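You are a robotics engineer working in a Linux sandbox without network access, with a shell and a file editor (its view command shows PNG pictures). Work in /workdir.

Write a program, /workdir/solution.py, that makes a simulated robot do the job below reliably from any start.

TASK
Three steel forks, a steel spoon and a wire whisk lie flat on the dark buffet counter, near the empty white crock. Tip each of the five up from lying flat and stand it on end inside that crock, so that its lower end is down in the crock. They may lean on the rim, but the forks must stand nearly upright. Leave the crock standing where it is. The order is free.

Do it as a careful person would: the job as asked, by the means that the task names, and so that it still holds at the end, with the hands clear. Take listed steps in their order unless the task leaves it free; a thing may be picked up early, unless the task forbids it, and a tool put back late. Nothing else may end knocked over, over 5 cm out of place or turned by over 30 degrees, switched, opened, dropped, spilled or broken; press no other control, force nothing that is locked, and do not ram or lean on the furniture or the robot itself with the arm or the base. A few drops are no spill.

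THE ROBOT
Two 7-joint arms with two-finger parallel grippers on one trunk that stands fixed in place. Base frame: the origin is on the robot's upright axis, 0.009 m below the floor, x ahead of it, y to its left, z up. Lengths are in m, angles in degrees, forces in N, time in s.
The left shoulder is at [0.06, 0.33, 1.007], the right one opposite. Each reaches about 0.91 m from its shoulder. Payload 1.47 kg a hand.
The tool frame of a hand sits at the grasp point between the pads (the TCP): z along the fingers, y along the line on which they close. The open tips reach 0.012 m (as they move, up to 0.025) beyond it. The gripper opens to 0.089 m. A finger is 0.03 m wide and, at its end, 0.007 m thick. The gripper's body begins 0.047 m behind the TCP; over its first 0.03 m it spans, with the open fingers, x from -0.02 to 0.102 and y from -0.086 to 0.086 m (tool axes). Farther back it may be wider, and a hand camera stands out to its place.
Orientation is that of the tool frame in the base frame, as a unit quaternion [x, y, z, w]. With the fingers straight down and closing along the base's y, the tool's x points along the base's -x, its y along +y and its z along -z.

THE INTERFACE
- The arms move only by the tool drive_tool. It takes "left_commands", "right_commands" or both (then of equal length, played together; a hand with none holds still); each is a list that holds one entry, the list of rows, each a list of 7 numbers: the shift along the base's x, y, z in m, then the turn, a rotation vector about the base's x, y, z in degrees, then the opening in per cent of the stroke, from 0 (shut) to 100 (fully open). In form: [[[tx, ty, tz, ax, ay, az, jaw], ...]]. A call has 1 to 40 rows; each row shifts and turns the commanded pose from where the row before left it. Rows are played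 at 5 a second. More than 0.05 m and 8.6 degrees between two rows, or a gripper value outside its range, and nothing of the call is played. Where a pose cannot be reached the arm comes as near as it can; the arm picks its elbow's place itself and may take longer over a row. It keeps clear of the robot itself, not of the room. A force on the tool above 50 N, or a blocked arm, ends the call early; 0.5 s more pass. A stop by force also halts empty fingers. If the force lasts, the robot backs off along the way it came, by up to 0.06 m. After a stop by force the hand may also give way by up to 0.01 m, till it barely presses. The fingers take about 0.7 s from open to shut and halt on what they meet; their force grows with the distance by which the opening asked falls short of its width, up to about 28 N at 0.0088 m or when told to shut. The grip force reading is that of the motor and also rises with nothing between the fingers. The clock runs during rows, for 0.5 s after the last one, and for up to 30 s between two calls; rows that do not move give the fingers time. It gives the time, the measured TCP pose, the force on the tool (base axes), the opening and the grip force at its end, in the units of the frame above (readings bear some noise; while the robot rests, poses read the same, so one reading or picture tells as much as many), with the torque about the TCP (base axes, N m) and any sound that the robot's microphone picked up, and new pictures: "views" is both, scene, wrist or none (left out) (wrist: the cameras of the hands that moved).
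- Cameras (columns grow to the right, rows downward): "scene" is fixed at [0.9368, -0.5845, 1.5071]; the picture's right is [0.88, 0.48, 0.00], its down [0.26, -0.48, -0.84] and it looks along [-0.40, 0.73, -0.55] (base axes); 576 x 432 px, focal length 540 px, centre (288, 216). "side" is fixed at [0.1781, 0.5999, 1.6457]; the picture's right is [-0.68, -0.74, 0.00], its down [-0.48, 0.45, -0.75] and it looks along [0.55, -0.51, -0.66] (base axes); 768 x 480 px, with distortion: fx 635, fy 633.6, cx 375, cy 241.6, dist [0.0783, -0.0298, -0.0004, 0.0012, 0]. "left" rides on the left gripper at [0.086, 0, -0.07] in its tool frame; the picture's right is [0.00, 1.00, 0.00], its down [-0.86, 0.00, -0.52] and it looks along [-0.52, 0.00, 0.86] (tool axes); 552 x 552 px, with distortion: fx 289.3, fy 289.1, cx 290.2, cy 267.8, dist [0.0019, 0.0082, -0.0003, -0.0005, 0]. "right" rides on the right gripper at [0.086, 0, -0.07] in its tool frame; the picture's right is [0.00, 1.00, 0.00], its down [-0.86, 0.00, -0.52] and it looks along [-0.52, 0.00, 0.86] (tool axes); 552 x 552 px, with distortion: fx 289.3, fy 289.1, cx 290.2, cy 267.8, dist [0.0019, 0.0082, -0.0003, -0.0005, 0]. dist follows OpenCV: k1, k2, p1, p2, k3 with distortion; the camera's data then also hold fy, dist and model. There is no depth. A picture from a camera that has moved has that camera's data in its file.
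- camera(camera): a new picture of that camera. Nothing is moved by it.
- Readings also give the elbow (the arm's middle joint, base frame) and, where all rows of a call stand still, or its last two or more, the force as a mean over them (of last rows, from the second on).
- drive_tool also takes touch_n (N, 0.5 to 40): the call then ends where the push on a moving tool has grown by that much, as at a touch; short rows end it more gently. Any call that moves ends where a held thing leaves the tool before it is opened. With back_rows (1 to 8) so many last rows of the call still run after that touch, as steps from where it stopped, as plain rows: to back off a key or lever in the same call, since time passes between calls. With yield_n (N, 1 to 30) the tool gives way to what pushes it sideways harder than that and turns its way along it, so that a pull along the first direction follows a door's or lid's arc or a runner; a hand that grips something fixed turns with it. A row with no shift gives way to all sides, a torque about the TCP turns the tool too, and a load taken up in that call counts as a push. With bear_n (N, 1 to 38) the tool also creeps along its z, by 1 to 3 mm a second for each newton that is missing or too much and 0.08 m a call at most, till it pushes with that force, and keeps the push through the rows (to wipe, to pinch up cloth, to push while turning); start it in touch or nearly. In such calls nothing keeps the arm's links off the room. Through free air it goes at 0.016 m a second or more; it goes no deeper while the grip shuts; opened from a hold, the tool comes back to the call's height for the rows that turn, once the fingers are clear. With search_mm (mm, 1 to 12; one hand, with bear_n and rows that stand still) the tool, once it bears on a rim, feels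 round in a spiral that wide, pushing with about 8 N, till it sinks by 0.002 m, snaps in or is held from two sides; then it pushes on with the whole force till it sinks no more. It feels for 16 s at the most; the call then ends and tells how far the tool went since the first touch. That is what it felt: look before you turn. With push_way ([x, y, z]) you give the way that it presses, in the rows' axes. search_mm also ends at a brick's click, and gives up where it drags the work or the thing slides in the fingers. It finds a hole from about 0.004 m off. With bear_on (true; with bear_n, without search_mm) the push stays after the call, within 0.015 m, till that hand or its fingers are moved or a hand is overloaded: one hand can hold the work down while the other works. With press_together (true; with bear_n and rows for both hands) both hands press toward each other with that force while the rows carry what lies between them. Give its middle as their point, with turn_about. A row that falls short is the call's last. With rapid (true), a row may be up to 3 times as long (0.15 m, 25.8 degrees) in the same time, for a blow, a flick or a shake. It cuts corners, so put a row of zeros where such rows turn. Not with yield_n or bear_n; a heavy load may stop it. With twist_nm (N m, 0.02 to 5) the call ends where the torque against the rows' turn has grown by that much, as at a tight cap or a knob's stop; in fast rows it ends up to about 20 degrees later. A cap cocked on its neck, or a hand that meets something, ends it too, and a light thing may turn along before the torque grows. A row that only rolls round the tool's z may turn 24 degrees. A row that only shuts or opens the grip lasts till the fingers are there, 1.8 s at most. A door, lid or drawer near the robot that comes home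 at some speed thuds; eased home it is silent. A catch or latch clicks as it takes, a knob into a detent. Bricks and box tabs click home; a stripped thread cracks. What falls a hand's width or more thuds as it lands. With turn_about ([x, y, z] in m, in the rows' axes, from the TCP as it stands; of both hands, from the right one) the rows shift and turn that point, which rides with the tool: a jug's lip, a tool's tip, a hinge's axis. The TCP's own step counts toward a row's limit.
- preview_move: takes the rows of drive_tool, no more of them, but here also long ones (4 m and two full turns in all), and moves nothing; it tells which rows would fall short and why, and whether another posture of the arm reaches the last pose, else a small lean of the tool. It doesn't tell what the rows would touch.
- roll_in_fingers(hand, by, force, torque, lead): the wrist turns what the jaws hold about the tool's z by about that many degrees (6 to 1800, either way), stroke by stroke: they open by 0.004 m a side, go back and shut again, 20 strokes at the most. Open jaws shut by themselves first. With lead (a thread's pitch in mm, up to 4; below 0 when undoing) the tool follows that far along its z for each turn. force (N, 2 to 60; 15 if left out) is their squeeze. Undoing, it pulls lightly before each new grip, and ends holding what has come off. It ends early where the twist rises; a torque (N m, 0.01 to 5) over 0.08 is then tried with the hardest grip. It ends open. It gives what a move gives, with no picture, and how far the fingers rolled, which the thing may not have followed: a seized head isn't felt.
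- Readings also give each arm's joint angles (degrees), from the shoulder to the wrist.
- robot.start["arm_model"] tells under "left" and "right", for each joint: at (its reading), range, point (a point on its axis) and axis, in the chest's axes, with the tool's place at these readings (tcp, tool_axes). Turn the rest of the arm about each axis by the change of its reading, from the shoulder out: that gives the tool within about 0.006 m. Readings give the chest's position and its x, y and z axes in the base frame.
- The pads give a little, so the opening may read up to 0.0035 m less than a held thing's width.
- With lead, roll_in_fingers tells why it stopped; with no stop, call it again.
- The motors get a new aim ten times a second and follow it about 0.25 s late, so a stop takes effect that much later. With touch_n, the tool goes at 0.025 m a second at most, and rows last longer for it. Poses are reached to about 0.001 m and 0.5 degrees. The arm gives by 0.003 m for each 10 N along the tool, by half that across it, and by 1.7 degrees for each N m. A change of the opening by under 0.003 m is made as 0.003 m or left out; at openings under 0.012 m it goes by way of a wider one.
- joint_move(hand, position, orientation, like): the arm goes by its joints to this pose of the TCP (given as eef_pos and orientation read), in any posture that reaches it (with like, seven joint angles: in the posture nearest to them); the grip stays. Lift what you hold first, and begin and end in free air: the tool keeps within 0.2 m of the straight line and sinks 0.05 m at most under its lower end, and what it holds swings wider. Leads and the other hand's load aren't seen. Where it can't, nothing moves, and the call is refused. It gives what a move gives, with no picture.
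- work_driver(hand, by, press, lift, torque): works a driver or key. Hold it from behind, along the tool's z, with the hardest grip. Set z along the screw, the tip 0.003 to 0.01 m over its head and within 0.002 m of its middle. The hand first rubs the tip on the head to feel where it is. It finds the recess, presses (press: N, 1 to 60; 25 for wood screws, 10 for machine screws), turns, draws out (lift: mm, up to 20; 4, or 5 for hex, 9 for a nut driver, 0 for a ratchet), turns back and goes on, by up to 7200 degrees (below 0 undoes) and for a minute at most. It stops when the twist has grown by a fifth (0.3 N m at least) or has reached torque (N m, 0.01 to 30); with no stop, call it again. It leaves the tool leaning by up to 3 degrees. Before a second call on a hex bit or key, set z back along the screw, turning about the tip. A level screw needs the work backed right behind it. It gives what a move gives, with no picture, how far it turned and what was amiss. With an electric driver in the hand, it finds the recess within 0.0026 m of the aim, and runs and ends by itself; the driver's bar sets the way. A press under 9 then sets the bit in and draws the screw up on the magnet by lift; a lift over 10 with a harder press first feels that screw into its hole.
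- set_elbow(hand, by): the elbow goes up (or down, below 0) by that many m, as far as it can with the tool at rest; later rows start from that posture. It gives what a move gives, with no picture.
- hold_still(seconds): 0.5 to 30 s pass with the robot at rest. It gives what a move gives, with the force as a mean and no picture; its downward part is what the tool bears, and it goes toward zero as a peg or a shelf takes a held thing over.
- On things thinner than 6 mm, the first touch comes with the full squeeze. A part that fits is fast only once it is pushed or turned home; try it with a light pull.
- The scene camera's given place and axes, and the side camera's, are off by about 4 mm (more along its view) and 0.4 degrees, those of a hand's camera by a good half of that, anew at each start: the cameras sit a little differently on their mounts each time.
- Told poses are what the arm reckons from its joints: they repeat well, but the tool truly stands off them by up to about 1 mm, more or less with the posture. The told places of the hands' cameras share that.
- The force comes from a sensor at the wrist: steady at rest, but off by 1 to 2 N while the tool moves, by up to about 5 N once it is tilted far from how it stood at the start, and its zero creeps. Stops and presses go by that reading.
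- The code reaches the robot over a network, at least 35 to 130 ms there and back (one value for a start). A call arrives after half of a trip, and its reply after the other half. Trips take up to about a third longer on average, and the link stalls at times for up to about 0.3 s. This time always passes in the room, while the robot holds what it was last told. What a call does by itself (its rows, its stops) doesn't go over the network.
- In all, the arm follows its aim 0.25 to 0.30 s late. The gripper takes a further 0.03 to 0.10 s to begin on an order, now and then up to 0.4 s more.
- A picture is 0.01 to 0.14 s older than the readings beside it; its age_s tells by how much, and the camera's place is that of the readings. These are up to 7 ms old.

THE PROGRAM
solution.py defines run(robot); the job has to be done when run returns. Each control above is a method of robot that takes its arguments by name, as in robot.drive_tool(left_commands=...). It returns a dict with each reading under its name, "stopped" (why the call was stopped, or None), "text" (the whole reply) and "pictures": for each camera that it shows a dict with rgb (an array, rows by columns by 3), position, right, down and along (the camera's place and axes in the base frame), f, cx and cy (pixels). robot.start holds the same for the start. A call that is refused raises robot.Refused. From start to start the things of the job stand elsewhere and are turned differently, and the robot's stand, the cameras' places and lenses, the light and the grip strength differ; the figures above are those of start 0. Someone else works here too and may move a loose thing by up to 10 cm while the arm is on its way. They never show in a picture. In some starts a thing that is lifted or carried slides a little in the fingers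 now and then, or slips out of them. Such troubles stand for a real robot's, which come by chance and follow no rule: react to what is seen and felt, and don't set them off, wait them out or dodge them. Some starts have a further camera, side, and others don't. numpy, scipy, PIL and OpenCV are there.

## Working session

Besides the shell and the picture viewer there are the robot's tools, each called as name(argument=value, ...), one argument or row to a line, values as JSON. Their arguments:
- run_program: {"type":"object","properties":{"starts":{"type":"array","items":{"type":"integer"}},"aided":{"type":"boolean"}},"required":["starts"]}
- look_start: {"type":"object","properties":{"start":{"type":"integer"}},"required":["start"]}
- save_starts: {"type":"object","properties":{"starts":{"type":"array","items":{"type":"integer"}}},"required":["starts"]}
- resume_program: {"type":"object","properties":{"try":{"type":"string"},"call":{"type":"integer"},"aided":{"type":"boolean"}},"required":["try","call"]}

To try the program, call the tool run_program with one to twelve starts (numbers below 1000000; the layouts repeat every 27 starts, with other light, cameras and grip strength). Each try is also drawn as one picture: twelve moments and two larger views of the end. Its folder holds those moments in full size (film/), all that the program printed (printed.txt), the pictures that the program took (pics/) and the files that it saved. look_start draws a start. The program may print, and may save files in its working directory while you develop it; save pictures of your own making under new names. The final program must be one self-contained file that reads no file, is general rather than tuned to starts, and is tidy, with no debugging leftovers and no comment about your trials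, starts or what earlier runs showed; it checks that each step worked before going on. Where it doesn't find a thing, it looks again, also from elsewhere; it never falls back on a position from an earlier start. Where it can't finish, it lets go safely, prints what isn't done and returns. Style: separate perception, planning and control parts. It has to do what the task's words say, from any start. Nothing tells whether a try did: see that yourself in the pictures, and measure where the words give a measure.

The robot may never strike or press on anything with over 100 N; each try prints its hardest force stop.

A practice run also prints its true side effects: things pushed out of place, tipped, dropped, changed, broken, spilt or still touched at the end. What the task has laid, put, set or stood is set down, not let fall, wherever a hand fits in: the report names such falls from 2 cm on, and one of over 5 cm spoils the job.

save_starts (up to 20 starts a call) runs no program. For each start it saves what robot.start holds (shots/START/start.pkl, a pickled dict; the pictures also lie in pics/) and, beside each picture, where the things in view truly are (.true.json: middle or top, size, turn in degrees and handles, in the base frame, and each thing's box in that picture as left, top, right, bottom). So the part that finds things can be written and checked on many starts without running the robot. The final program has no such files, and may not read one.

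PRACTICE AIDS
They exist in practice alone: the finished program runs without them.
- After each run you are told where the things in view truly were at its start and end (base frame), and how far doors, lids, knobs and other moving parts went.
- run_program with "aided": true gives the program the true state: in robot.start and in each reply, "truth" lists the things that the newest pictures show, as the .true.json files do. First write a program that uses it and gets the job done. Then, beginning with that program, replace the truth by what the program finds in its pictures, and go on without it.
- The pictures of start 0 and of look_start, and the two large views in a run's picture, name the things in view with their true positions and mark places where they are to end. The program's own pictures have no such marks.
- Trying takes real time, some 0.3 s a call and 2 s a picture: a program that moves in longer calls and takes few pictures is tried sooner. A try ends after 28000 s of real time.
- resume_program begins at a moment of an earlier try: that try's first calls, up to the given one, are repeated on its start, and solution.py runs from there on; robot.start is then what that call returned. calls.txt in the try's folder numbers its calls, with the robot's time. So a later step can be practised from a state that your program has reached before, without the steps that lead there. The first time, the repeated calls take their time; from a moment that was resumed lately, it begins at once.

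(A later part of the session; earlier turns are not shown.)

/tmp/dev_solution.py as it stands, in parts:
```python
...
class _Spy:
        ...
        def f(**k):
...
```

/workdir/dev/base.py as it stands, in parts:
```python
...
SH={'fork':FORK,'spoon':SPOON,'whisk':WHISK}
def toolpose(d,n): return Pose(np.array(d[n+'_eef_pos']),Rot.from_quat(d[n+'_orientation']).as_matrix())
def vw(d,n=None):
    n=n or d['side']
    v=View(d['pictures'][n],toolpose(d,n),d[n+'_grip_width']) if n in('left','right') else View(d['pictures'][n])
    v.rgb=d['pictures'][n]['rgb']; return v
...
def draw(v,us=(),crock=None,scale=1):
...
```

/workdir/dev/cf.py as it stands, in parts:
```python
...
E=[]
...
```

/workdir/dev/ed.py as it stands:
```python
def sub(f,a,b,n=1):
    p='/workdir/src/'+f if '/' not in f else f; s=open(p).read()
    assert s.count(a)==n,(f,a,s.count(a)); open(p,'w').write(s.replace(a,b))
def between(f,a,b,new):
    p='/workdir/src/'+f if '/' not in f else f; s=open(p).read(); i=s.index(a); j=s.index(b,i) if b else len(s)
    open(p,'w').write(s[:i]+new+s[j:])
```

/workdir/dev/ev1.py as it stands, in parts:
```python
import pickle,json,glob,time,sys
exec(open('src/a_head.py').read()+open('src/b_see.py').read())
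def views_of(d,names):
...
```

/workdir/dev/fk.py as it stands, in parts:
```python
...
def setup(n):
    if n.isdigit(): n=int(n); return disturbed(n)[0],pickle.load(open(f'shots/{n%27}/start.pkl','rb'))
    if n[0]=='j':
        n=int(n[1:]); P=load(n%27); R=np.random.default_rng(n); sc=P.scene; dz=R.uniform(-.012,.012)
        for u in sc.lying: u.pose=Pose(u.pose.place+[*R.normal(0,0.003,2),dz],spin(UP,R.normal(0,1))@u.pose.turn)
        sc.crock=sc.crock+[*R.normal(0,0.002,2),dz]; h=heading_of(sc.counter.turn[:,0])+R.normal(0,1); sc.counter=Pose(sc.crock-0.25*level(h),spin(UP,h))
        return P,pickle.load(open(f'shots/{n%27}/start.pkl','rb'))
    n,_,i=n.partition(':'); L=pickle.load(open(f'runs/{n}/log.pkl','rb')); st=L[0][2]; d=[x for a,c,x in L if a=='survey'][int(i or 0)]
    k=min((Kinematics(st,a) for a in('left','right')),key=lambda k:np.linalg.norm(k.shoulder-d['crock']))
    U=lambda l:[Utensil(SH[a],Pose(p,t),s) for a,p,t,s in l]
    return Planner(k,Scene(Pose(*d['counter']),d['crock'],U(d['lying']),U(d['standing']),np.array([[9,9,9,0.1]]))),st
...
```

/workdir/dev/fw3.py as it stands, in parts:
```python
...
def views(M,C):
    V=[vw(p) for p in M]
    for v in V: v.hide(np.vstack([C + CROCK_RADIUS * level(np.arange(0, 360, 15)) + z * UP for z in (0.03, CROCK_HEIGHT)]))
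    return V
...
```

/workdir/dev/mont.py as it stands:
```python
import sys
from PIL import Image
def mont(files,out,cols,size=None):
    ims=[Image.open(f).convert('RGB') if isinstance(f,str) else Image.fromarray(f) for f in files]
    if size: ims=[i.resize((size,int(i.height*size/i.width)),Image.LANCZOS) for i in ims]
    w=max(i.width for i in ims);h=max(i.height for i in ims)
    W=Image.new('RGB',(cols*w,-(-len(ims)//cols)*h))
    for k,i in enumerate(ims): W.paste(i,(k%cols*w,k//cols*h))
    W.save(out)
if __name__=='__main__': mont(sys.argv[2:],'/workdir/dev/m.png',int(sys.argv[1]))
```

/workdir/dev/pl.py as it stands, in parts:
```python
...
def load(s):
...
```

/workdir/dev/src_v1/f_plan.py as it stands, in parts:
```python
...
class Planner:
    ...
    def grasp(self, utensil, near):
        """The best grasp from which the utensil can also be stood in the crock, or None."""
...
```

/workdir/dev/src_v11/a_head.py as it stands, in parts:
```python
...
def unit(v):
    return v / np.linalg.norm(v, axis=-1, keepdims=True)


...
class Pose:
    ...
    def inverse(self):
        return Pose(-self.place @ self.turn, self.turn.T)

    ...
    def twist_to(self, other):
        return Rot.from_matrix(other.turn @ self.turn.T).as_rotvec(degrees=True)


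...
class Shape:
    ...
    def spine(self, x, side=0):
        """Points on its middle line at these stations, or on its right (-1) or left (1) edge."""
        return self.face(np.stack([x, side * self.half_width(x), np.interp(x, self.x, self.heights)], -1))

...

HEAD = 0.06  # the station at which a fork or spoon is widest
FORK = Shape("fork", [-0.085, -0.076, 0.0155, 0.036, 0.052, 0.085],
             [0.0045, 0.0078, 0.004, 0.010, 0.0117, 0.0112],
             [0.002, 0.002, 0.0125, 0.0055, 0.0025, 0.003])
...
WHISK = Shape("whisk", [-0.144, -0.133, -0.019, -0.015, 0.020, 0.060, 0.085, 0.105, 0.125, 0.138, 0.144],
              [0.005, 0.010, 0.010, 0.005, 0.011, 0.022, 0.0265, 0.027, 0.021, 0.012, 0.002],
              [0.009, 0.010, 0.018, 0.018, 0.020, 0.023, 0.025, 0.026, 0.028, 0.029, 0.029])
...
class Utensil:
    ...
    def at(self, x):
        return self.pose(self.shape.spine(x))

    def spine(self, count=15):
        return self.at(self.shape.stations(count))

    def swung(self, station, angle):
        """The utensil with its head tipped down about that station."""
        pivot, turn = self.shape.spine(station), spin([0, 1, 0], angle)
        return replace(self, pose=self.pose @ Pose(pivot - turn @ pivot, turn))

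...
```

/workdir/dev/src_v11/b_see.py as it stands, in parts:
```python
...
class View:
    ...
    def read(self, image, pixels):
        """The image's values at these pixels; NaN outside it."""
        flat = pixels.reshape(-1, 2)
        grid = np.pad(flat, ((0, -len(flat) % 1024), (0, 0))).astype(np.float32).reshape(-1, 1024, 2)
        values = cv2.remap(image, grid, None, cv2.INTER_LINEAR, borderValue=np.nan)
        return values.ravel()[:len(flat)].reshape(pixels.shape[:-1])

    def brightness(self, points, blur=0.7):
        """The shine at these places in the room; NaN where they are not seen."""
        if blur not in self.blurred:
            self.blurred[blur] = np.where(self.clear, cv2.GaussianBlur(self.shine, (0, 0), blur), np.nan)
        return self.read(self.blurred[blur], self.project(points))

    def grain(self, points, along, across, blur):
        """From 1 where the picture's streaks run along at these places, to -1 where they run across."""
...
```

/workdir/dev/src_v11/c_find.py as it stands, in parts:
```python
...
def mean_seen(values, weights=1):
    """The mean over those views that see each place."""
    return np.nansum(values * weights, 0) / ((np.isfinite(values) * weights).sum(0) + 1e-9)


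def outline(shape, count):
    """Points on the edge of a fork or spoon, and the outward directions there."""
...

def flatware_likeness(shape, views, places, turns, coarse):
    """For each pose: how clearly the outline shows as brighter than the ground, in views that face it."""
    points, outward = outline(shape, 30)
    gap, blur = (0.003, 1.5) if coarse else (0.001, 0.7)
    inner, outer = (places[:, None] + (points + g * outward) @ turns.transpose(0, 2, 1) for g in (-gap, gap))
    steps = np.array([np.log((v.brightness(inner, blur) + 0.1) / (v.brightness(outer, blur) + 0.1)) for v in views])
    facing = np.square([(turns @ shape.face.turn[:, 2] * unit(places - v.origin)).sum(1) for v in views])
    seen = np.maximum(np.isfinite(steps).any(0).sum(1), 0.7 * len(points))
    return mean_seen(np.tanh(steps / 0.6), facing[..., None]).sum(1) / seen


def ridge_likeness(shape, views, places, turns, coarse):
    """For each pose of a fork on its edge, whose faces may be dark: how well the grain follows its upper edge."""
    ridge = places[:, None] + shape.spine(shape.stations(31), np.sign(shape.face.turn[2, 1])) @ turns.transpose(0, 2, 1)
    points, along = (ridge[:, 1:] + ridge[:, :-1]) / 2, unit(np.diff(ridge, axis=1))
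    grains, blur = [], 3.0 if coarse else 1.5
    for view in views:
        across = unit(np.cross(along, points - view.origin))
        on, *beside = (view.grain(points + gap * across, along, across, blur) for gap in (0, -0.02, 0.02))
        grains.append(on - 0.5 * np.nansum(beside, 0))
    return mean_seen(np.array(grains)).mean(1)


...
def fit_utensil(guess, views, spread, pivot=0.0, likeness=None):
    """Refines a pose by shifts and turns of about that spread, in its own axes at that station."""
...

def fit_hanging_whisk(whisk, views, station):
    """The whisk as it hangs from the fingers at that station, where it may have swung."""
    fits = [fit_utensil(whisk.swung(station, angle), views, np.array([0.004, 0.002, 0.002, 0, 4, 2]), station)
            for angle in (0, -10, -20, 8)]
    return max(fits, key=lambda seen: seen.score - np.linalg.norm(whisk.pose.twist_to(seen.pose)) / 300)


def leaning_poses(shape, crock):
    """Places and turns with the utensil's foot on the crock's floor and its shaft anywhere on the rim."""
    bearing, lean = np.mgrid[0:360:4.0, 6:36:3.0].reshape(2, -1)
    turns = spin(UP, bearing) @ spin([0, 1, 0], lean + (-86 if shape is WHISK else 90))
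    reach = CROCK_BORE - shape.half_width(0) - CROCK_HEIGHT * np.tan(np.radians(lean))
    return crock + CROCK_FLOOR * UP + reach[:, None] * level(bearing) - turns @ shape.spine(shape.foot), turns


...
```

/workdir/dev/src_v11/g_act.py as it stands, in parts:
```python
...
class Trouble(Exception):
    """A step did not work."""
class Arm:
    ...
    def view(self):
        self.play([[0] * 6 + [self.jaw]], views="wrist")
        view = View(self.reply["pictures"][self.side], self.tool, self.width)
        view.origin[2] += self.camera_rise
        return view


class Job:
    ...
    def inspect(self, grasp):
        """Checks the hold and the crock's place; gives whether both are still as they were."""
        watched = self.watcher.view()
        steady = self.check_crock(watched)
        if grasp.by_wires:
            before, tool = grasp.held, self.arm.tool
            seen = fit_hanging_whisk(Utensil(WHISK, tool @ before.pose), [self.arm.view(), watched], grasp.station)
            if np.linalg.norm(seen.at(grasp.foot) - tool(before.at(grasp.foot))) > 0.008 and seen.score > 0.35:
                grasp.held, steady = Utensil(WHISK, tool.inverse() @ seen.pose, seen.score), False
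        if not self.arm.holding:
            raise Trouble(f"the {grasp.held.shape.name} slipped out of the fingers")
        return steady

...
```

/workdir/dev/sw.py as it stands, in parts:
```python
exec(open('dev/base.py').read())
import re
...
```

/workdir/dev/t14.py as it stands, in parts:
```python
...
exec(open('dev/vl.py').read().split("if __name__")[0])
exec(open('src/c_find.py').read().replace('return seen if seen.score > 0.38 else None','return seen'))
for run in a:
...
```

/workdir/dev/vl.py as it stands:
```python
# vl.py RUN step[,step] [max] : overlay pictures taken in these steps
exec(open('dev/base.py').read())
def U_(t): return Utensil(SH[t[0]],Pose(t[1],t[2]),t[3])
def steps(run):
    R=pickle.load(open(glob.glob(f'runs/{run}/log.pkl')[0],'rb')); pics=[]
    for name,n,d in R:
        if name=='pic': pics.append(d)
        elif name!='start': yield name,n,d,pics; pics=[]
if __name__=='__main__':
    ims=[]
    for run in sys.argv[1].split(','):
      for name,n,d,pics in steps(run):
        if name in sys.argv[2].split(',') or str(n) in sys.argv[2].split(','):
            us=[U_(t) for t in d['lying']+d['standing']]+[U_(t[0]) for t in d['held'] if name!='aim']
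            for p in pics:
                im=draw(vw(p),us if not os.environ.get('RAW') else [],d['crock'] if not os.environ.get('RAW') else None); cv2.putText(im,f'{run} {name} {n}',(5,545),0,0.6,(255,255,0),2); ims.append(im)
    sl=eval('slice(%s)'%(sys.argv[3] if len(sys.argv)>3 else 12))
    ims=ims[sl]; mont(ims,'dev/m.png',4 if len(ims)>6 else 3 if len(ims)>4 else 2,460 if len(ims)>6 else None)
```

```bash
cd /workdir && export OMP_NUM_THREADS=1 OPENBLAS_NUM_THREADS=1 && cat > dev/hd.py <<'E'
exec(open('dev/base.py').read())
def build():
    D=[]
    for run in sorted(glob.glob('runs/058_*')):
        L=pickle.load(open(run+'/log.pkl','rb')); pics={c:x for n,c,x in L if n=='pic'}
        for n,c,x in L:
            if n=='tipped': tp=pics[c]
            if n=='over': D.append(dict(x,id=f'{run[-4:]}:{c}',over=pics[c],tipped=tp,watch=pics[c+1]))
    L=pickle.load(open('runs/055_start1065/log.pkl','rb'))
    d=[x for n,c,x in L if n=='inspect' and c==177][0]; pic=[x for n,c,x in L if n=='pic' and c==177][0]
    (nm,p,t,s),stn=d['held'][0]; h=toolpose(pic,'left').inverse()@Pose(p,t); o=lambda r:pickle.load(open(f'runs/{r}_start1065/one.pkl','rb'))
    D.append(dict(id='slid',name='fork',face=(np.zeros(3),np.eye(3)),held=(h.place,h.turn),station=stn,over=o('057'),tipped=o('056'),watch=pic))
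    pickle.dump(D,open('dev/held.pkl','wb'))
def exp(d,k='over'):
    return Utensil(replace(SH[d['name']],face=Pose(*d['face'])),toolpose(d[k],d[k]['side'])@Pose(*d['held']))
if not os.path.exists('dev/held.pkl'): build()
D=pickle.load(open('dev/held.pkl','rb'))
E
cat > /tmp/t.py <<'E'
exec(open('dev/hd.py').read())
print(len(D))
mont([draw(vw(d['over']),[exp(d)])[:400,235:345] for d in D[:48]],'dev/m.png',16)
E
python3 /tmp/t.py
```

```text
49
```

View /workdir/dev/m.png

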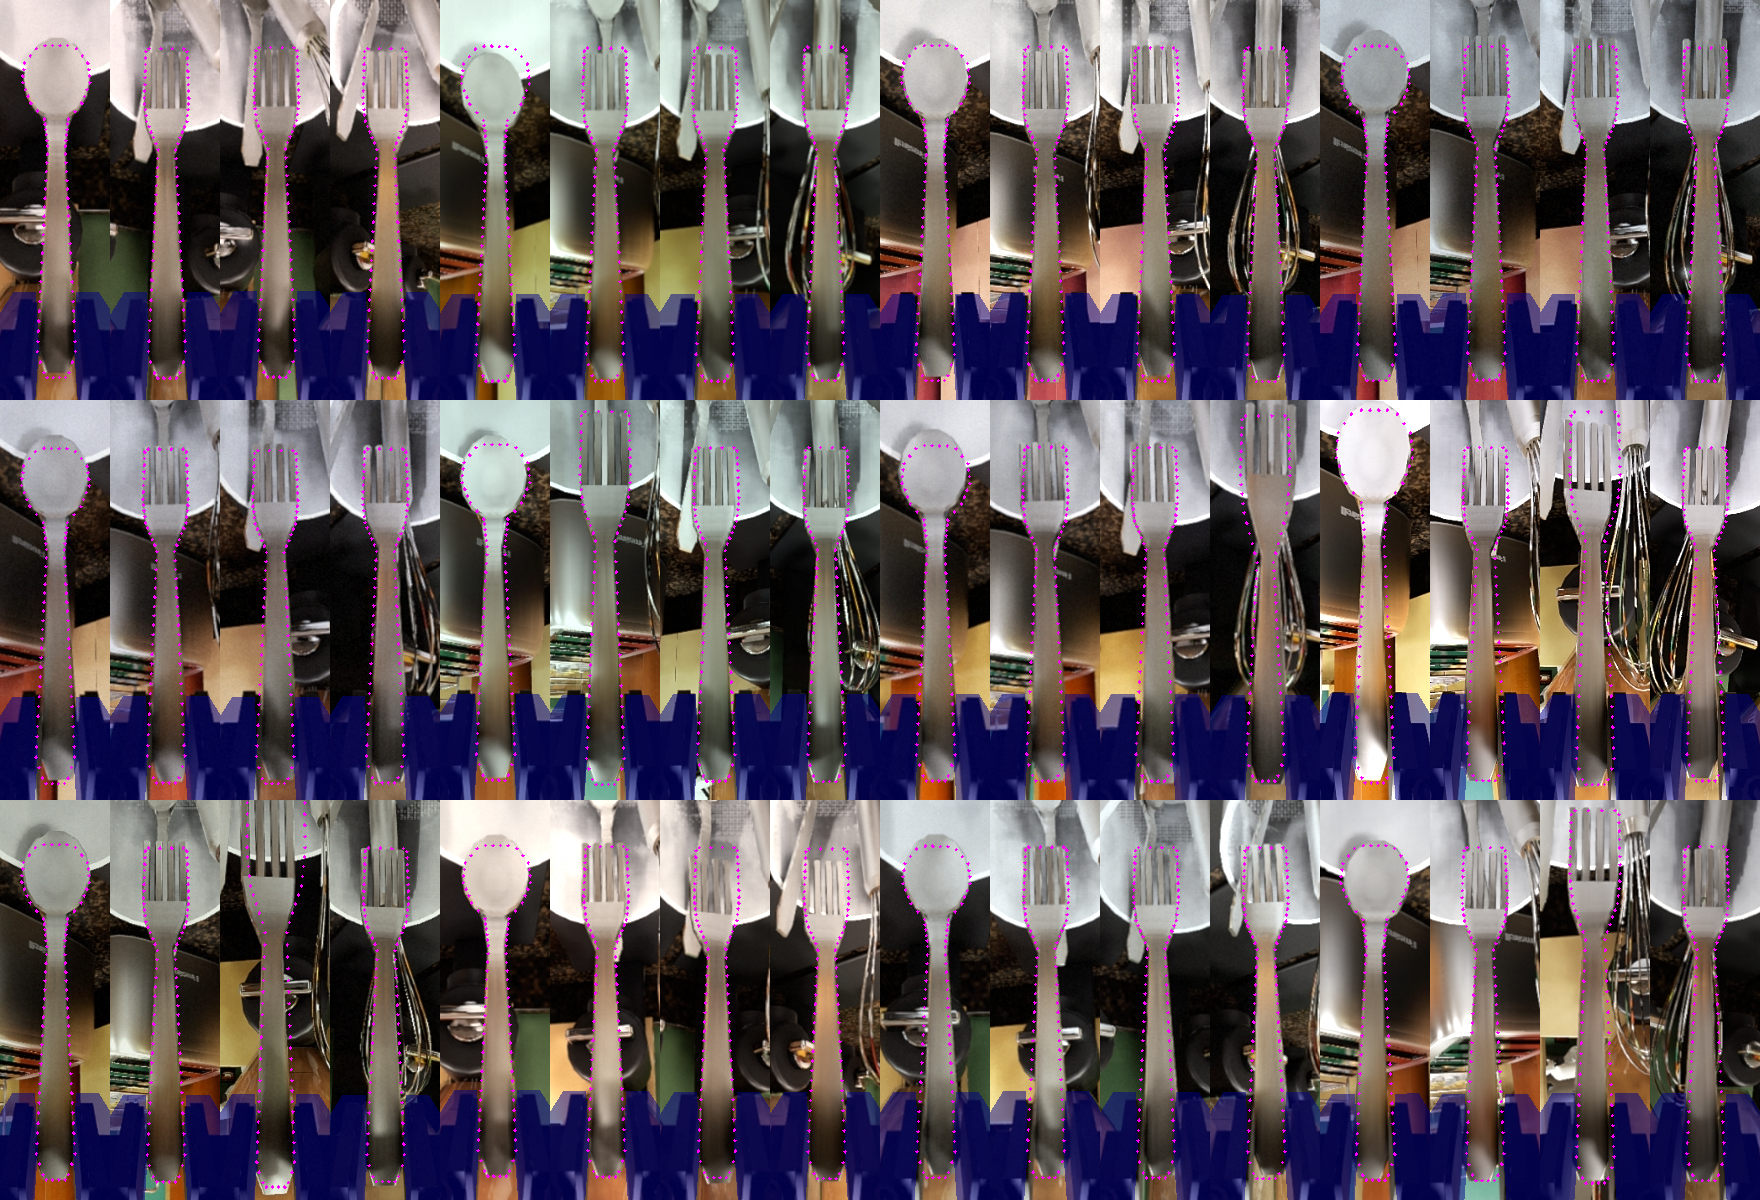

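```bash
cd /workdir && export OMP_NUM_THREADS=1 OPENBLAS_NUM_THREADS=1 && cat > /tmp/t.py <<'E'
exec(open('dev/hd.py').read())
def lk(shape, views, places, turns, coarse, scale=0.3, tw=0.0):
    points, outward = outline(shape, 40)
    gap, blur = (0.002, 2.0) if coarse else (0.0008, 0.7)
    inner, outer = (places[:, None] + (points + g * outward) @ turns.transpose(0, 2, 1) for g in (-gap, gap))
    v=views[0]
    steps = np.abs(np.log((v.brightness(inner, blur) + 0.1) / (v.brightness(outer, blur) + 0.1)))
    s=np.nan_to_num(np.tanh(steps/scale),nan=0.5).mean(1)
    if tw and shape==FORK:
        x,side=(a.ravel() for a in np.meshgrid([0.041,0.044,0.047,0.05,0.056,0.059,0.062,0.065],np.linspace(-0.55,0.55,5)))
        P=places[:,None]+shape.spine(x,side)@turns.transpose(0,2,1)
        s=s+tw*np.nan_to_num(v.grain(P,turns[:,None,:,0],turns[:,None,:,1],3.0 if coarse else 1.5))@np.sign(x-0.053)/20
    return s
def fit(u,v,station,L,spread):
    fits=[fit_utensil(u.swung(station,a),[v],spread,station,L) for a in(0,10,20,-8)]
    return max(fits,key=lambda s:s.score-np.linalg.norm(u.pose.twist_to(s.pose))/300)
scale,tw=map(float,sys.argv[1:3]); L=partial(lk,scale=scale,tw=tw); spread=np.array([0.004,0.002,0.004,0,4,1])
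R=np.random.default_rng(1); out=[]; E=[]
for d in D:
    u=exp(d); v=vw(d['over']); T=[t for t in d['over']['truth'] if t['name']==d['name']]; c=u.pose([0,0,0.007]); t=min(T,key=lambda t:np.linalg.norm(t['centre']-c))
    s=fit(u,v,d['station'],L,spread); loc=lambda w:np.round(1e3*(w.at(0.084)-u.at(0.084))@u.pose.turn).astype(int)
    e=[np.linalg.norm((w.pose([0,0,.007])-t['centre'])[:2])*1e3 for w in(u,s)]; o=[]
    for _ in range(2):
        g=u.swung(d['station'],-R.uniform(3,16)); g.pose=g.pose@Pose(np.array([-1,0,1])*R.uniform(0,0.006),np.eye(3)) if d['id']!='slid' else u.pose
        s2=fit(g,v,d['station'],L,spread); o.append(np.linalg.norm((s2.at(.084)-s.at(.084))[:2])*1e3)
    E.append(e+o+[s.score,np.linalg.norm(loc(s)[1:])])
    if E[-1][-1]>7 or max(o)>6 or e[1]>5: print(d['id'],d['name'],'%.2f'%s.score,loc(s),np.round(e+o))
print(np.percentile(E,[0,50,90,100],axis=0).round(2))
E
(python3 /tmp/t.py 0.3 0 > /tmp/a.txt & python3 /tmp/t.py 0.3 0.3 > /tmp/b.txt; wait); cat /tmp/a.txt; echo; cat /tmp/b.txt
```

```text
1148:51 spoon 0.77 [ 3  0 -9] [ 3.  3. 11. 11.]
1148:159 fork 0.78 [  0   1 -12] [ 3.  3. 13.  1.]
1148:247 fork 0.76 [  3  -3 -14] [3. 5. 4. 5.]
1149:71 spoon 0.79 [-2  1 -9] [5. 3. 0. 1.]
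1149:143 fork 0.74 [ 0  0 -3] [ 3.  1. 11.  6.]
1149:186 fork 0.75 [ -1   1 -15] [3. 3. 0. 0.]
1150:169 fork 0.71 [0 3 1] [3. 0. 7. 6.]
1151:49 spoon 0.77 [0 0 3] [3. 5. 2. 1.]
1151:121 fork 0.71 [ 0  0 -4] [ 3.  2.  3. 10.]
1151:165 fork 0.70 [0 1 4] [4. 6. 0. 0.]
1151:210 fork 0.74 [0 0 5] [3. 6. 0. 0.]
1152:50 spoon 0.80 [1 0 3] [4. 5. 0. 0.]
1152:120 fork 0.74 [0 1 2] [4. 4. 8. 0.]
1152:164 fork 0.70 [0 1 4] [3. 3. 9. 0.]
1152:209 fork 0.78 [-1 -1 10] [1. 5. 4. 0.]
1153:120 fork 0.66 [0 0 0] [ 3.  1. 20. 14.]
1153:164 fork 0.74 [ 0  2 -8] [3. 2. 7. 1.]
1154:122 fork 0.72 [-1  2  3] [3. 4. 8. 4.]
1154:240 fork 0.67 [-1  1 -8] [ 2.  1.  2. 12.]
1154:557 fork 0.76 [-1 -3  6] [4. 8. 1. 1.]
1155:72 spoon 0.84 [ 0  1 -3] [ 3.  3.  2. 12.]
1155:205 fork 0.74 [-3  2 12] [2. 7. 2. 1.]
1165:98 spoon 0.78 [ 1  1 -1] [4. 6. 4. 4.]
1165:204 fork 0.74 [  2   2 -24] [5. 9. 9. 9.]
1165:247 fork 0.73 [ 0  1 -7] [5. 1. 0. 0.]
1169:50 spoon 0.77 [  5   0 -10] [ 2.  3. 17. 16.]
1169:124 fork 0.71 [ 0  2 -5] [5. 3. 5. 8.]
1169:184 fork 0.71 [  0   0 -10] [4. 4. 4. 1.]
1171:212 fork 0.77 [-1  1  0] [ 2.  2. 30. 30.]
slid fork 0.79 [ -2   0 -33] [17.  3.  0.  0.]
[[ 1.4   0.16  0.    0.    0.66  0.  ]
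 [ 3.2   2.71  1.88  0.69  0.76  4.12]
 [ 4.71  5.53 10.84 11.06  0.8  12.07]
 [16.51  8.74 29.97 29.83  0.84 33.  ]]

1148:51 spoon 0.77 [ 3  0 -9] [ 3.  3. 11. 11.]
1149:71 spoon 0.79 [-2  1 -9] [5. 3. 0. 1.]
1149:143 fork 0.99 [ 0  0 -8] [3. 4. 8. 5.]
1149:186 fork 0.99 [  0   1 -10] [3. 2. 1. 0.]
1151:49 spoon 0.77 [0 0 3] [3. 5. 2. 1.]
1152:50 spoon 0.80 [1 0 3] [4. 5. 0. 0.]
1154:557 fork 0.96 [-2 -2  7] [4. 6. 0. 0.]
1155:72 spoon 0.84 [ 0  1 -3] [ 3.  3.  2. 12.]
1155:162 fork 1.04 [ 0  1 -7] [2. 3. 5. 6.]
1157:165 fork 1.05 [ -3   3 -12] [ 8.  3. 12. 13.]
1165:98 spoon 0.78 [ 1  1 -1] [4. 6. 4. 4.]
1165:204 fork 0.96 [-2  3 -7] [5. 1. 1. 1.]
1165:247 fork 0.93 [  1   1 -13] [5. 4. 0. 1.]
1169:50 spoon 0.77 [  5   0 -10] [ 2.  3. 17. 16.]
1169:124 fork 0.95 [ 0  2 -5] [5. 3. 5. 8.]
1169:184 fork 0.95 [ 0  0 -4] [ 4.  3. 12.  0.]
1171:166 fork 0.95 [1 1 0] [2. 3. 6. 9.]
slid fork 1.08 [ -1   0 -31] [17.  4.  0.  0.]
[[ 1.4   0.61  0.    0.    0.77  1.  ]
 [ 3.2   2.63  1.08  0.71  0.97  3.61]
 [ 4.71  4.55  6.05  8.11  1.05  9.24]
 [16.51  5.85 16.56 16.38  1.11 31.  ]]
```

```bash
cd /workdir && export OMP_NUM_THREADS=1 OPENBLAS_NUM_THREADS=1 && cat > /tmp/t.py <<'E'
exec(open('dev/hd.py').read())
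def lk(shape, views, places, turns, coarse, mode='a'):
    points, outward = outline(shape, 40)
    v=views[0]; T=turns.transpose(0, 2, 1)
    if 'r' in mode and shape==FORK:
        points=np.vstack([points,shape.spine(np.full(12,0.0535),np.repeat([-0.57,0,0.57],4)+np.tile([-.06,-.02,.02,.06],3))]); outward=np.vstack([outward,np.tile(shape.face.turn[:,0],(12,1))])
    gap, blur = (0.002, 2.0) if coarse else (0.0008, 0.7)
    inner, outer = (places[:, None] + (points + g * outward) @ T for g in (-gap, gap))
    steps = np.abs(np.log((v.brightness(inner, blur) + 0.1) / (v.brightness(outer, blur) + 0.1)))
    s=np.nan_to_num(np.tanh(steps/0.15),nan=0.5).mean(1)*('s' in mode)
    if 'g' in mode:
        o=outward@T; a=np.cross(shape.face.turn[:,2],outward)@T
        s=s+np.nan_to_num(v.grain((inner+outer)/2,a,o,3.0 if coarse else 1.5),nan=0.3).mean(1)
    if 't' in mode and shape==FORK:
        x,side=(a.ravel() for a in np.meshgrid(0.0535+np.arange(-0.0105,0.011,0.003),np.linspace(-0.55,0.55,5)))
        s=s+0.5*np.nan_to_num(v.grain(places[:,None]+shape.spine(x,side)@T,turns[:,None,:,0],turns[:,None,:,1],3.0 if coarse else 1.5))@np.sign(x-0.0535)/20
    return s
def fit(u,v,station,L,spread):
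    fits=[fit_utensil(u.swung(station,a),[v],spread,station,L) for a in range(-5,21,5)]
    return max(fits,key=lambda s:s.score-np.linalg.norm(u.pose.twist_to(s.pose))/300)
for mode in sys.argv[1:]:
  L=partial(lk,mode=mode); spread=np.array([0.003,0.0015,0.003,0,2.5,1]); key='tipped' if 'T' in mode else 'over'
  R=np.random.default_rng(1); out=[]; E=[]
  for d in D:
    u=exp(d,key); v=vw(d[key]); T=[t for t in d[key]['truth'] if t['name']==d['name']]; c=u.pose([0,0,0.007]); t=min(T,key=lambda t:np.linalg.norm(t['centre']-c))
    s=fit(u,v,d['station'],L,spread); loc=lambda w:np.round(1e3*(w.at(0.084)-u.at(0.084))@u.pose.turn).astype(int)
    e=[np.linalg.norm((w.pose([0,0,.007])-t['centre'])[:2])*1e3 for w in(u,s)]; o=[]
    g=u.swung(d['station'],-R.uniform(3,16)); g.pose=g.pose@Pose(np.array([-1,0,1])*R.uniform(0,0.006),np.eye(3)) if d['id']!='slid' else u.pose
    s2=fit(g,v,d['station'],L,spread); o.append(np.linalg.norm((s2.at(.084)-s.at(.084))[:2])*1e3)
    E.append(e+o+[s.score,np.linalg.norm(loc(s)[1:])])
  E=np.array(E); f=np.array([d['name']=='fork' for d in D]); print(mode,'slid',E[-1].round(1))
  for m in(f[:-1],~f[:-1]): print('  ',*np.percentile(E[:-1][m][:,1:],[0,50,90,100],axis=0).round(1).T,flush=True)
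E
(python3 /tmp/t.py st g gr gt > /tmp/a.txt & python3 /tmp/t.py sgt sgrt sgtT sr > /tmp/b.txt; wait); cat /tmp/a.txt /tmp/b.txt
```

```text
st slid [16.5  3.6  0.   1.3 28. ]
   [0.5 2.6 4.  4.2] [0.1 1.8 6.3 9.9] [1.1 1.3 1.3 1.4] [ 1.   3.4  7.7 15.3]
   [0.8 3.2 5.  5.9] [0.1 1.6 6.7 7.2] [0.8 0.8 0.9 0.9] [ 0.   3.6  6.1 11. ]
g slid [16.5  5.5  0.   0.7 39. ]
   [ 0.8  2.7  6.7 35.6] [ 0.   0.3  5.2 76.3] [0.6 0.7 0.8 0.8] [ 0.   3.4  9.6 76.2]
   [0.6 2.5 3.6 4.4] [0.2 2.5 5.4 8.5] [0.6 0.7 0.7 0.7] [0.  2.2 6.2 7.3]
gr slid [16.5  3.   0.   0.7 36. ]
   [0.5 2.9 6.5 7. ] [0.1 0.4 6.1 9.7] [0.5 0.6 0.7 0.8] [ 1.4  7.6 17.4 21.1]
   [0.6 2.5 3.6 4.4] [0.2 2.5 5.4 8.5] [0.6 0.7 0.7 0.7] [0.  2.2 6.2 7.3]
gt slid [16.5  3.4  0.   1.2 28. ]
   [0.2 2.4 4.7 6.2] [0.1 1.  6.1 9.2] [1.  1.1 1.2 1.3] [ 1.   3.8  9.1 18.1]
   [0.6 2.5 3.6 4.4] [0.2 2.5 5.4 8.5] [0.6 0.7 0.7 0.7] [0.  2.2 6.2 7.3]
sgt slid [16.5  3.4  0.   2.  27. ]
   [0.5 2.5 4.4 5.8] [0.  0.4 6.8 9.6] [1.8 1.9 2.  2.1] [ 1.   3.4  9.  17.3]
   [0.7 3.  4.  4.3] [0.1 0.7 8.5 8.6] [1.5 1.6 1.6 1.6] [ 0.  3.  6. 10.]
sgrt slid [16.5  3.3  0.   1.9 32. ]
   [0.9 2.7 5.8 7.7] [ 0.1  1.4  9.1 13.1] [1.6 1.8 1.9 2. ] [ 1.   4.7 14.3 17.5]
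   [0.7 3.  4.  4.3] [0.1 0.7 8.5 8.6] [1.5 1.6 1.6 1.6] [ 0.  3.  6. 10.]
sgtT slid [17.   3.   0.   1.8 31.1]
   [0.2 2.4 4.2 5.4] [0.  0.2 1.4 4.9] [1.7 2.  2.1 2.1] [ 0.   3.1  6.  10.4]
   [0.8 2.3 4.4 5.1] [0.  0.2 1.1 1.6] [1.5 1.6 1.7 1.7] [0.  3.1 7.  7.1]
sr slid [16.5  3.6  0.   0.9 35. ]
   [0.7 2.5 4.3 7.7] [ 0.   1.2  8.8 55.7] [0.8 0.8 0.9 0.9] [ 1.   6.3 12.2 15.3]
   [0.8 3.2 5.  5.9] [0.1 1.6 6.7 7.2] [0.8 0.8 0.9 0.9] [ 0.   3.6  6.1 11. ]
```

```bash
cd /workdir && export OMP_NUM_THREADS=1 OPENBLAS_NUM_THREADS=1 && python3 - <<'E'
s=open('/tmp/t.py').read().split("for mode in sys.argv")[0]
s+='''
for mode in sys.argv[1:]:
  L=partial(lk,mode=mode); spread=np.array([0.003,0.0015,0.003,0,2.5,1])*(0.5 if 'h' in mode else 1)**np.array([1,0,1,0,0,0]); out=[]
  for d in D:
    r=[]
    for key in('over','tipped'):
        u=exp(d,key); s=fit(u,vw(d[key]),d['station'],L,spread); r.append(int(round(1e3*(s.at(0.084)-u.at(0.084))@u.pose.turn[:,2])))
    out.append(r)
  print(mode,' '.join(d['name'][0]+'%d/%d'%tuple(r) for d,r in zip(D,out)),np.sort(np.abs(np.diff(out)).ravel())[-6:],flush=True)
'''
open('/tmp/t2.py','w').write(s)
E
(python3 /tmp/t2.py st sth > /tmp/a.txt & python3 /tmp/t2.py gth sgth > /tmp/b.txt; wait); cat /tmp/a.txt /tmp/b.txt
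```

```text
st s0/0 f-5/-1 f-3/-2 f-5/-5 s-11/-5 f-7/-6 f-3/-4 f-3/2 s-1/0 f-4/0 f-1/0 f-2/-4 s5/5 f7/6 f5/2 f1/2 s3/4 f-2/2 f0/4 f0/2 s1/2 f-5/1 f-1/-2 f1/4 s5/7 f-1/-2 f4/6 f8/6 s0/2 f-7/-2 f0/-6 f-4/-1 s6/5 f0/0 f-15/-11 f1/4 s4/3 f0/-2 f-11/-5 f-13/-6 s6/3 f-5/5 f-4/0 f-3/-1 s-1/-1 f-7/-1 f3/-4 f-2/1 f-28/-20 [ 6  6  7  7  8 10]
sth s-9/0 f-7/-3 f-6/-4 f-7/-7 s-11/-4 f-9/-9 f-9/-10 f-5/-9 s-1/0 f-7/-4 f-4/0 f-2/-6 s5/5 f2/0 f0/1 f1/2 s3/4 f-2/-1 f0/4 f-2/-1 s0/1 f-7/-4 f-1/-2 f-5/5 s5/6 f0/-2 f-1/3 f2/6 s0/0 f-6/-5 f-1/-9 f-3/-1 s6/5 f0/-1 f-3/-16 f-3/4 s0/2 f-2/-2 f-12/-5 f-13/-10 s1/4 f-5/-3 f-4/0 f-4/-5 s0/0 f-7/-7 f3/-5 f-4/-2 f-31/-26 [ 7  8  8  9 10 13]
gth s1/1 f-7/-7 f-6/-3 f-10/-6 s-12/-8 f-7/-9 f-3/-8 f-4/-7 s-1/0 f-6/0 f-1/1 f-1/-6 s2/5 f3/5 f0/-1 f4/1 s-4/4 f-1/-2 f2/2 f0/-2 s-5/0 f-6/-5 f-4/-3 f-5/-25 s5/7 f0/1 f-1/2 f3/7 s-4/0 f-3/-3 f-1/-9 f-4/-5 s2/6 f0/-2 f-16/-12 f-1/-25 s2/2 f-3/-1 f-17/-13 f-12/-9 s2/2 f-4/-4 f-5/-1 f-3/-4 s-1/0 f-4/-6 f4/-6 f-4/-3 f-31/-32 [ 6  8  8 10 20 24]
sgth s0/0 f-6/-6 f-5/-3 f-9/-7 s-12/-7 f-7/-7 f-9/-3 f-4/-6 s-1/0 f-6/0 f-5/0 f-2/-5 s3/5 f4/6 f0/5 f-5/0 s2/4 f-2/1 f0/3 f0/2 s-4/3 f-5/-4 f-4/1 f-1/4 s4/7 f0/3 f-1/5 f2/6 s0/0 f-6/1 f-4/-4 f0/-1 s2/5 f0/-2 f-12/-11 f1/0 s1/3 f0/-2 f-15/-1 f-14/-10 s1/2 f-5/-5 f-6/0 f1/-4 s0/0 f-7/-7 f4/-5 f-1/-1 f-30/-32 [ 6  6  7  7  9 14]
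```

```bash
cd /workdir && export OMP_NUM_THREADS=1 OPENBLAS_NUM_THREADS=1 && python3 - <<'E'
exec(open('/workdir/dev/ed.py').read())
sub('a_head.py','''HEAD = 0.06  # the station at which a fork or spoon is widest
''','''HEAD = 0.06  # the station at which a fork or spoon is widest
TINES = 0.0535  # the station at which a fork's tines begin
''')
between('c_find.py','def flatware_likeness','def ridge_likeness','''def outline_steps(shape, view, places, turns, gap, blur):
    """For each pose: how much brighter the view is just inside the outline than just outside it."""
    points, outward = outline(shape, 30)
    inner, outer = (places[:, None] + (points + g * outward) @ turns.transpose(0, 2, 1) for g in (-gap, gap))
    return np.log((view.brightness(inner, blur) + 0.1) / (view.brightness(outer, blur) + 0.1))


def flatware_likeness(shape, views, places, turns, coarse):
    """For each pose: how clearly the outline shows as brighter than the ground, in views that face it."""
    gap, blur = (0.003, 1.5) if coarse else (0.001, 0.7)
    steps = np.array([outline_steps(shape, view, places, turns, gap, blur) for view in views])
    facing = np.square([(turns @ shape.face.turn[:, 2] * unit(places - v.origin)).sum(1) for v in views])
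    seen = np.maximum(np.isfinite(steps).any(0).sum(1), 0.7 * steps.shape[-1])
    return mean_seen(np.tanh(steps / 0.6), facing[..., None]).sum(1) / seen


def held_likeness(shape, views, places, turns, coarse):
    """For each pose in the hand's own view: how clearly the outline shows on any ground, and where the tines begin."""
    gap, blur = (0.002, 2.0) if coarse else (0.0008, 0.7)
    steps = outline_steps(shape, views[0], places, turns, gap, blur)
    along, across = np.mgrid[-0.0105:0.0105:8j, -0.55:0.55:5j].reshape(2, -1)
    head = places[:, None] + shape.spine(TINES + along, across) @ turns.transpose(0, 2, 1)
    grain = views[0].grain(head, turns[:, None, :, 0], turns[:, None, :, 1], 3.0 if coarse else 1.5)
    tines = np.nan_to_num(grain * np.sign(along)).mean(1) if shape == FORK else 0
    return np.nan_to_num(np.tanh(np.abs(steps) / 0.15), nan=0.5).mean(1) + tines


''')
between('c_find.py','def fit_hanging_whisk','def leaning_poses','''def find_slid(held, views, station):
    """The utensil as it now hangs, if it has slid or swung in the fingers at that station; else None."""
    if held.shape is WHISK:
        angles, spread, likeness, least = (0, -10, -20, 8), [0.004, 0.002, 0.002, 0, 4, 2], whisk_likeness, 0.008
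    else:
        angles, spread, likeness, least = range(-5, 21, 5), [0.003, 0.0015, 0.003, 0, 2.5, 1], held_likeness, 0.012
    fits = [fit_utensil(held.swung(station, angle), views, np.array(spread), station, likeness) for angle in angles]
    seen = max(fits, key=lambda fit: fit.score - np.linalg.norm(held.pose.twist_to(fit.pose)) / 300)
    shift = np.linalg.norm(seen.at(held.shape.foot) - held.at(held.shape.foot))
    return seen if shift > least and seen.score > 0.35 else None


''')
between('g_act.py','        if grasp.by_wires:\n            before, tool','        if not self.arm.holding:\n            raise Trouble(f"the {grasp.held.shape.name} slipped','''        if not grasp.grounded:  # a whisk that is held by its handle is out of the hand camera's sight
            tool, views = self.arm.tool, [self.arm.view(), watched]
            slid = find_slid(replace(grasp.held, pose=tool @ grasp.held.pose), views, grasp.station)
            if slid:
                grasp.held, steady = replace(slid, pose=tool.inverse() @ slid.pose), False
''')
E
cat > /tmp/t.py <<'E'
exec(open('dev/hd.py').read())
R=np.random.default_rng(int(sys.argv[1])); o=[]; t0=time.time()
for d in D:
    u=exp(d); v=[vw(d['over'])]; s=find_slid(u,v,d['station'])
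    if s: print(d['id'],d['name'],np.round(1e3*(s.at(0.084)-u.at(0.084))@u.pose.turn),round(s.score,2))
    g=u.swung(d['station'],-R.uniform(6,16)); g.pose=g.pose@Pose(np.array([-1,0,1])*R.uniform(0,0.006),np.eye(3))
    s=find_slid(g,v,d['station']) or g; o.append(d['name'][0]+'%d'%(1e3*(s.at(0.084)-u.at(0.084))@u.pose.turn[:,2]))
print(*o,(time.time()-t0)/98)
E
(python3 /tmp/t.py 1 > /tmp/a.txt & python3 /tmp/t.py 2 > /tmp/b.txt; wait); cat /tmp/a.txt; tail -1 /tmp/b.txt; grep -n "def inspect" -A14 src/g_act.py
```

```text
1157:165 fork [ -3.   3. -16.] 1.24
1165:204 fork [  1.   3. -12.] 1.21
1165:247 fork [  0.   1. -13.] 1.12
1169:184 fork [  5.  -0. -12.] 1.21
slid fork [ -2.  -0. -31.] 1.32
s6 f-3 f-3 f-9 s-2 f-4 f0 f-3 s0 f-4 f-1 f2 s5 f7 f-1 f6 s3 f-1 f-1 f-2 s3 f-8 f-3 f4 s6 f1 f-2 f8 s-1 f-4 f2 f4 s6 f0 f0 f1 s3 f3 f-4 f1 s9 f-1 f-1 f0 s4 f-7 f2 f4 f-30 0.3111701157628273
s0 f-4 f-5 f-9 s-4 f-5 f0 f0 s0 f-2 f-5 f-1 s5 f6 f5 f1 s2 f3 f-1 f-2 s3 f-6 f-3 f1 s19 f5 f-2 f11 s0 f-4 f2 f4 s5 f0 f7 f1 s3 f-2 f-6 f-11 s18 f3 f-2 f-5 s3 f-7 f2 f4 f-30 0.31272353201496356
322:    def inspect(self, grasp):
323-        """Checks the hold and the crock's place; gives whether both are still as they were."""
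324-        watched = self.watcher.view()
325-        steady = self.check_crock(watched)
326-        if not grasp.grounded:  # a whisk that is held by its handle is out of the hand camera's sight
327-            tool, views = self.arm.tool, [self.arm.view(), watched]
328-            slid = find_slid(replace(grasp.held, pose=tool @ grasp.held.pose), views, grasp.station)
329-            if slid:
330-                grasp.held, steady = replace(slid, pose=tool.inverse() @ slid.pose), False
331-        if not self.arm.holding:
332-            raise Trouble(f"the {grasp.held.shape.name} slipped out of the fingers")
333-        return steady
334-
335-    def plan_insertion(self, grasp, within=np.inf):
336-        plan = self.planner.insertion(grasp, self.arm.posture, within)
```

```bash
cd /workdir && export OMP_NUM_THREADS=1 OPENBLAS_NUM_THREADS=1 && cat > /tmp/t.py <<'E'
exec(open('dev/hd.py').read())
one=held_likeness
def rel(r):
    v=vw(r); t=toolpose(r,r['side']); v.origin=t.inverse()(v.origin); v.axes=v.axes@t.turn; return v
def G(shape,v,places,turns,coarse):
    points,outward=outline(shape,30); T=turns.transpose(0,2,1)
    return np.nan_to_num(v.grain(places[:,None]+points@T,np.cross(shape.face.turn[:,2],outward)@T,outward@T,3.0 if coarse else 1.5),nan=0.3).mean(1)
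def fs(held,views,station,L):
    fits=[fit_utensil(held.swung(station,a),views,np.array([0.003,0.0015,0.003,0,2.5,1]),station,L) for a in range(-5,21,5)]
    return max(fits,key=lambda fit: fit.score - np.linalg.norm(held.pose.twist_to(fit.pose)) / 300)
for mode in sys.argv[1:]:
  TINES=float(mode.split(':')[1]); k=2 if '2' in mode.split(':')[0] else 1
  L=lambda sh,vs,p,t,c:k*np.mean([one(sh,[v],p,t,c)+(G(sh,v,p,t,c) if 'g' in mode else 0) for v in vs],0)
  R=np.random.default_rng(1); o=[]
  for d in D:
    u=exp(d); tool=toolpose(d['over'],d['over']['side']); T=[t for t in d['over']['truth'] if t['name']==d['name']]; c=u.pose([0,0,0.007]); t=min(T,key=lambda t:np.linalg.norm(t['centre']-c)); tr=1e3*(t['centre']-c)@u.pose.turn[:,2]
    u.pose=Pose(*d['held']); v=[rel(d[k_]) for k_ in(('tipped',) if 'T' in mode else('over','tipped'))]
    g=u.swung(d['station'],-R.uniform(6,16)); g.pose=g.pose@Pose(np.array([-1,0,1])*R.uniform(0,0.006),np.eye(3))
    o.append([1e3*(fs(w,v,d['station'],L).at(0.084)-u.at(0.084))@u.pose.turn[:,2] for w in(u,g)]+[tr])
  o=np.array(o); f=np.array([d['name']=='fork' for d in D]); p=np.polyfit(o[f,2],o[f,0],1); r=o[:,:2]-np.polyval(p,o[:,2:])
  print(mode,' '.join(d['name'][0]+'%.0f/%.0f'%tuple(x[:2]) for d,x in zip(D,o) if np.abs(x[:2]).max()>7),'| fit',p.round(1),'resid',r[f].std(0).round(1),r[f].min(0).round(),r[f].max(0).round(),flush=True)
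E
(python3 /tmp/t.py s:0.0535 g:0.0535 s2:0.0535 gT:0.0535 > /tmp/a.txt & python3 /tmp/t.py s:0.052 g:0.052 s2:0.052 g:0.0505 > /tmp/b.txt; wait); cat /tmp/a.txt /tmp/b.txt
```

```text
s:0.0535 s-11/-2 f-7/2 f-7/5 f8/8 s5/7 f-11/-9 f-12/-9 f-7/-9 f-29/-24 | fit [1.8 3.5] resid [3.7 3.9] [-6. -4.] [10. 10.]
g:0.0535 s-11/-1 f7/8 f7/9 f-9/-9 f-12/-9 f-31/-31 | fit [2.1 7. ] resid [3.6 3.7] [-9. -7.] [7. 9.]
s2:0.0535 f8/8 f-10/-10 f-12/-9 f-7/-9 f-29/-31 | fit [2.  5.4] resid [3.9 3.8] [-7. -5.] [9. 9.]
gT:0.0535 f7/7 s7/7 f7/6 f-9/-9 f-31/-19 | fit [2.  6.7] resid [4.1 4.2] [-8. -7.] [8. 8.]
s:0.052 s-11/-2 f6/10 s5/7 f-8/-12 f-12/-9 f-29/-29 | fit [2.1 7. ] resid [3.2 3.1] [-9. -6.] [6. 9.]
g:0.052 s-11/-1 f7/7 f-8/-8 f-12/-9 f-30/-29 | fit [2.1 7. ] resid [3.3 3.2] [-9. -6.] [6. 6.]
s2:0.052 f6/9 f1/9 f-8/-8 f-12/-11 f-30/-30 | fit [2.1 7.2] resid [3.1 3.5] [-9. -9.] [6. 9.]
g:0.0505 s-11/-1 f7/7 f-8/-0 f-26/-26 | fit [1.8 6.3] resid [3.2 3. ] [-6. -5.] [7. 7.]
```

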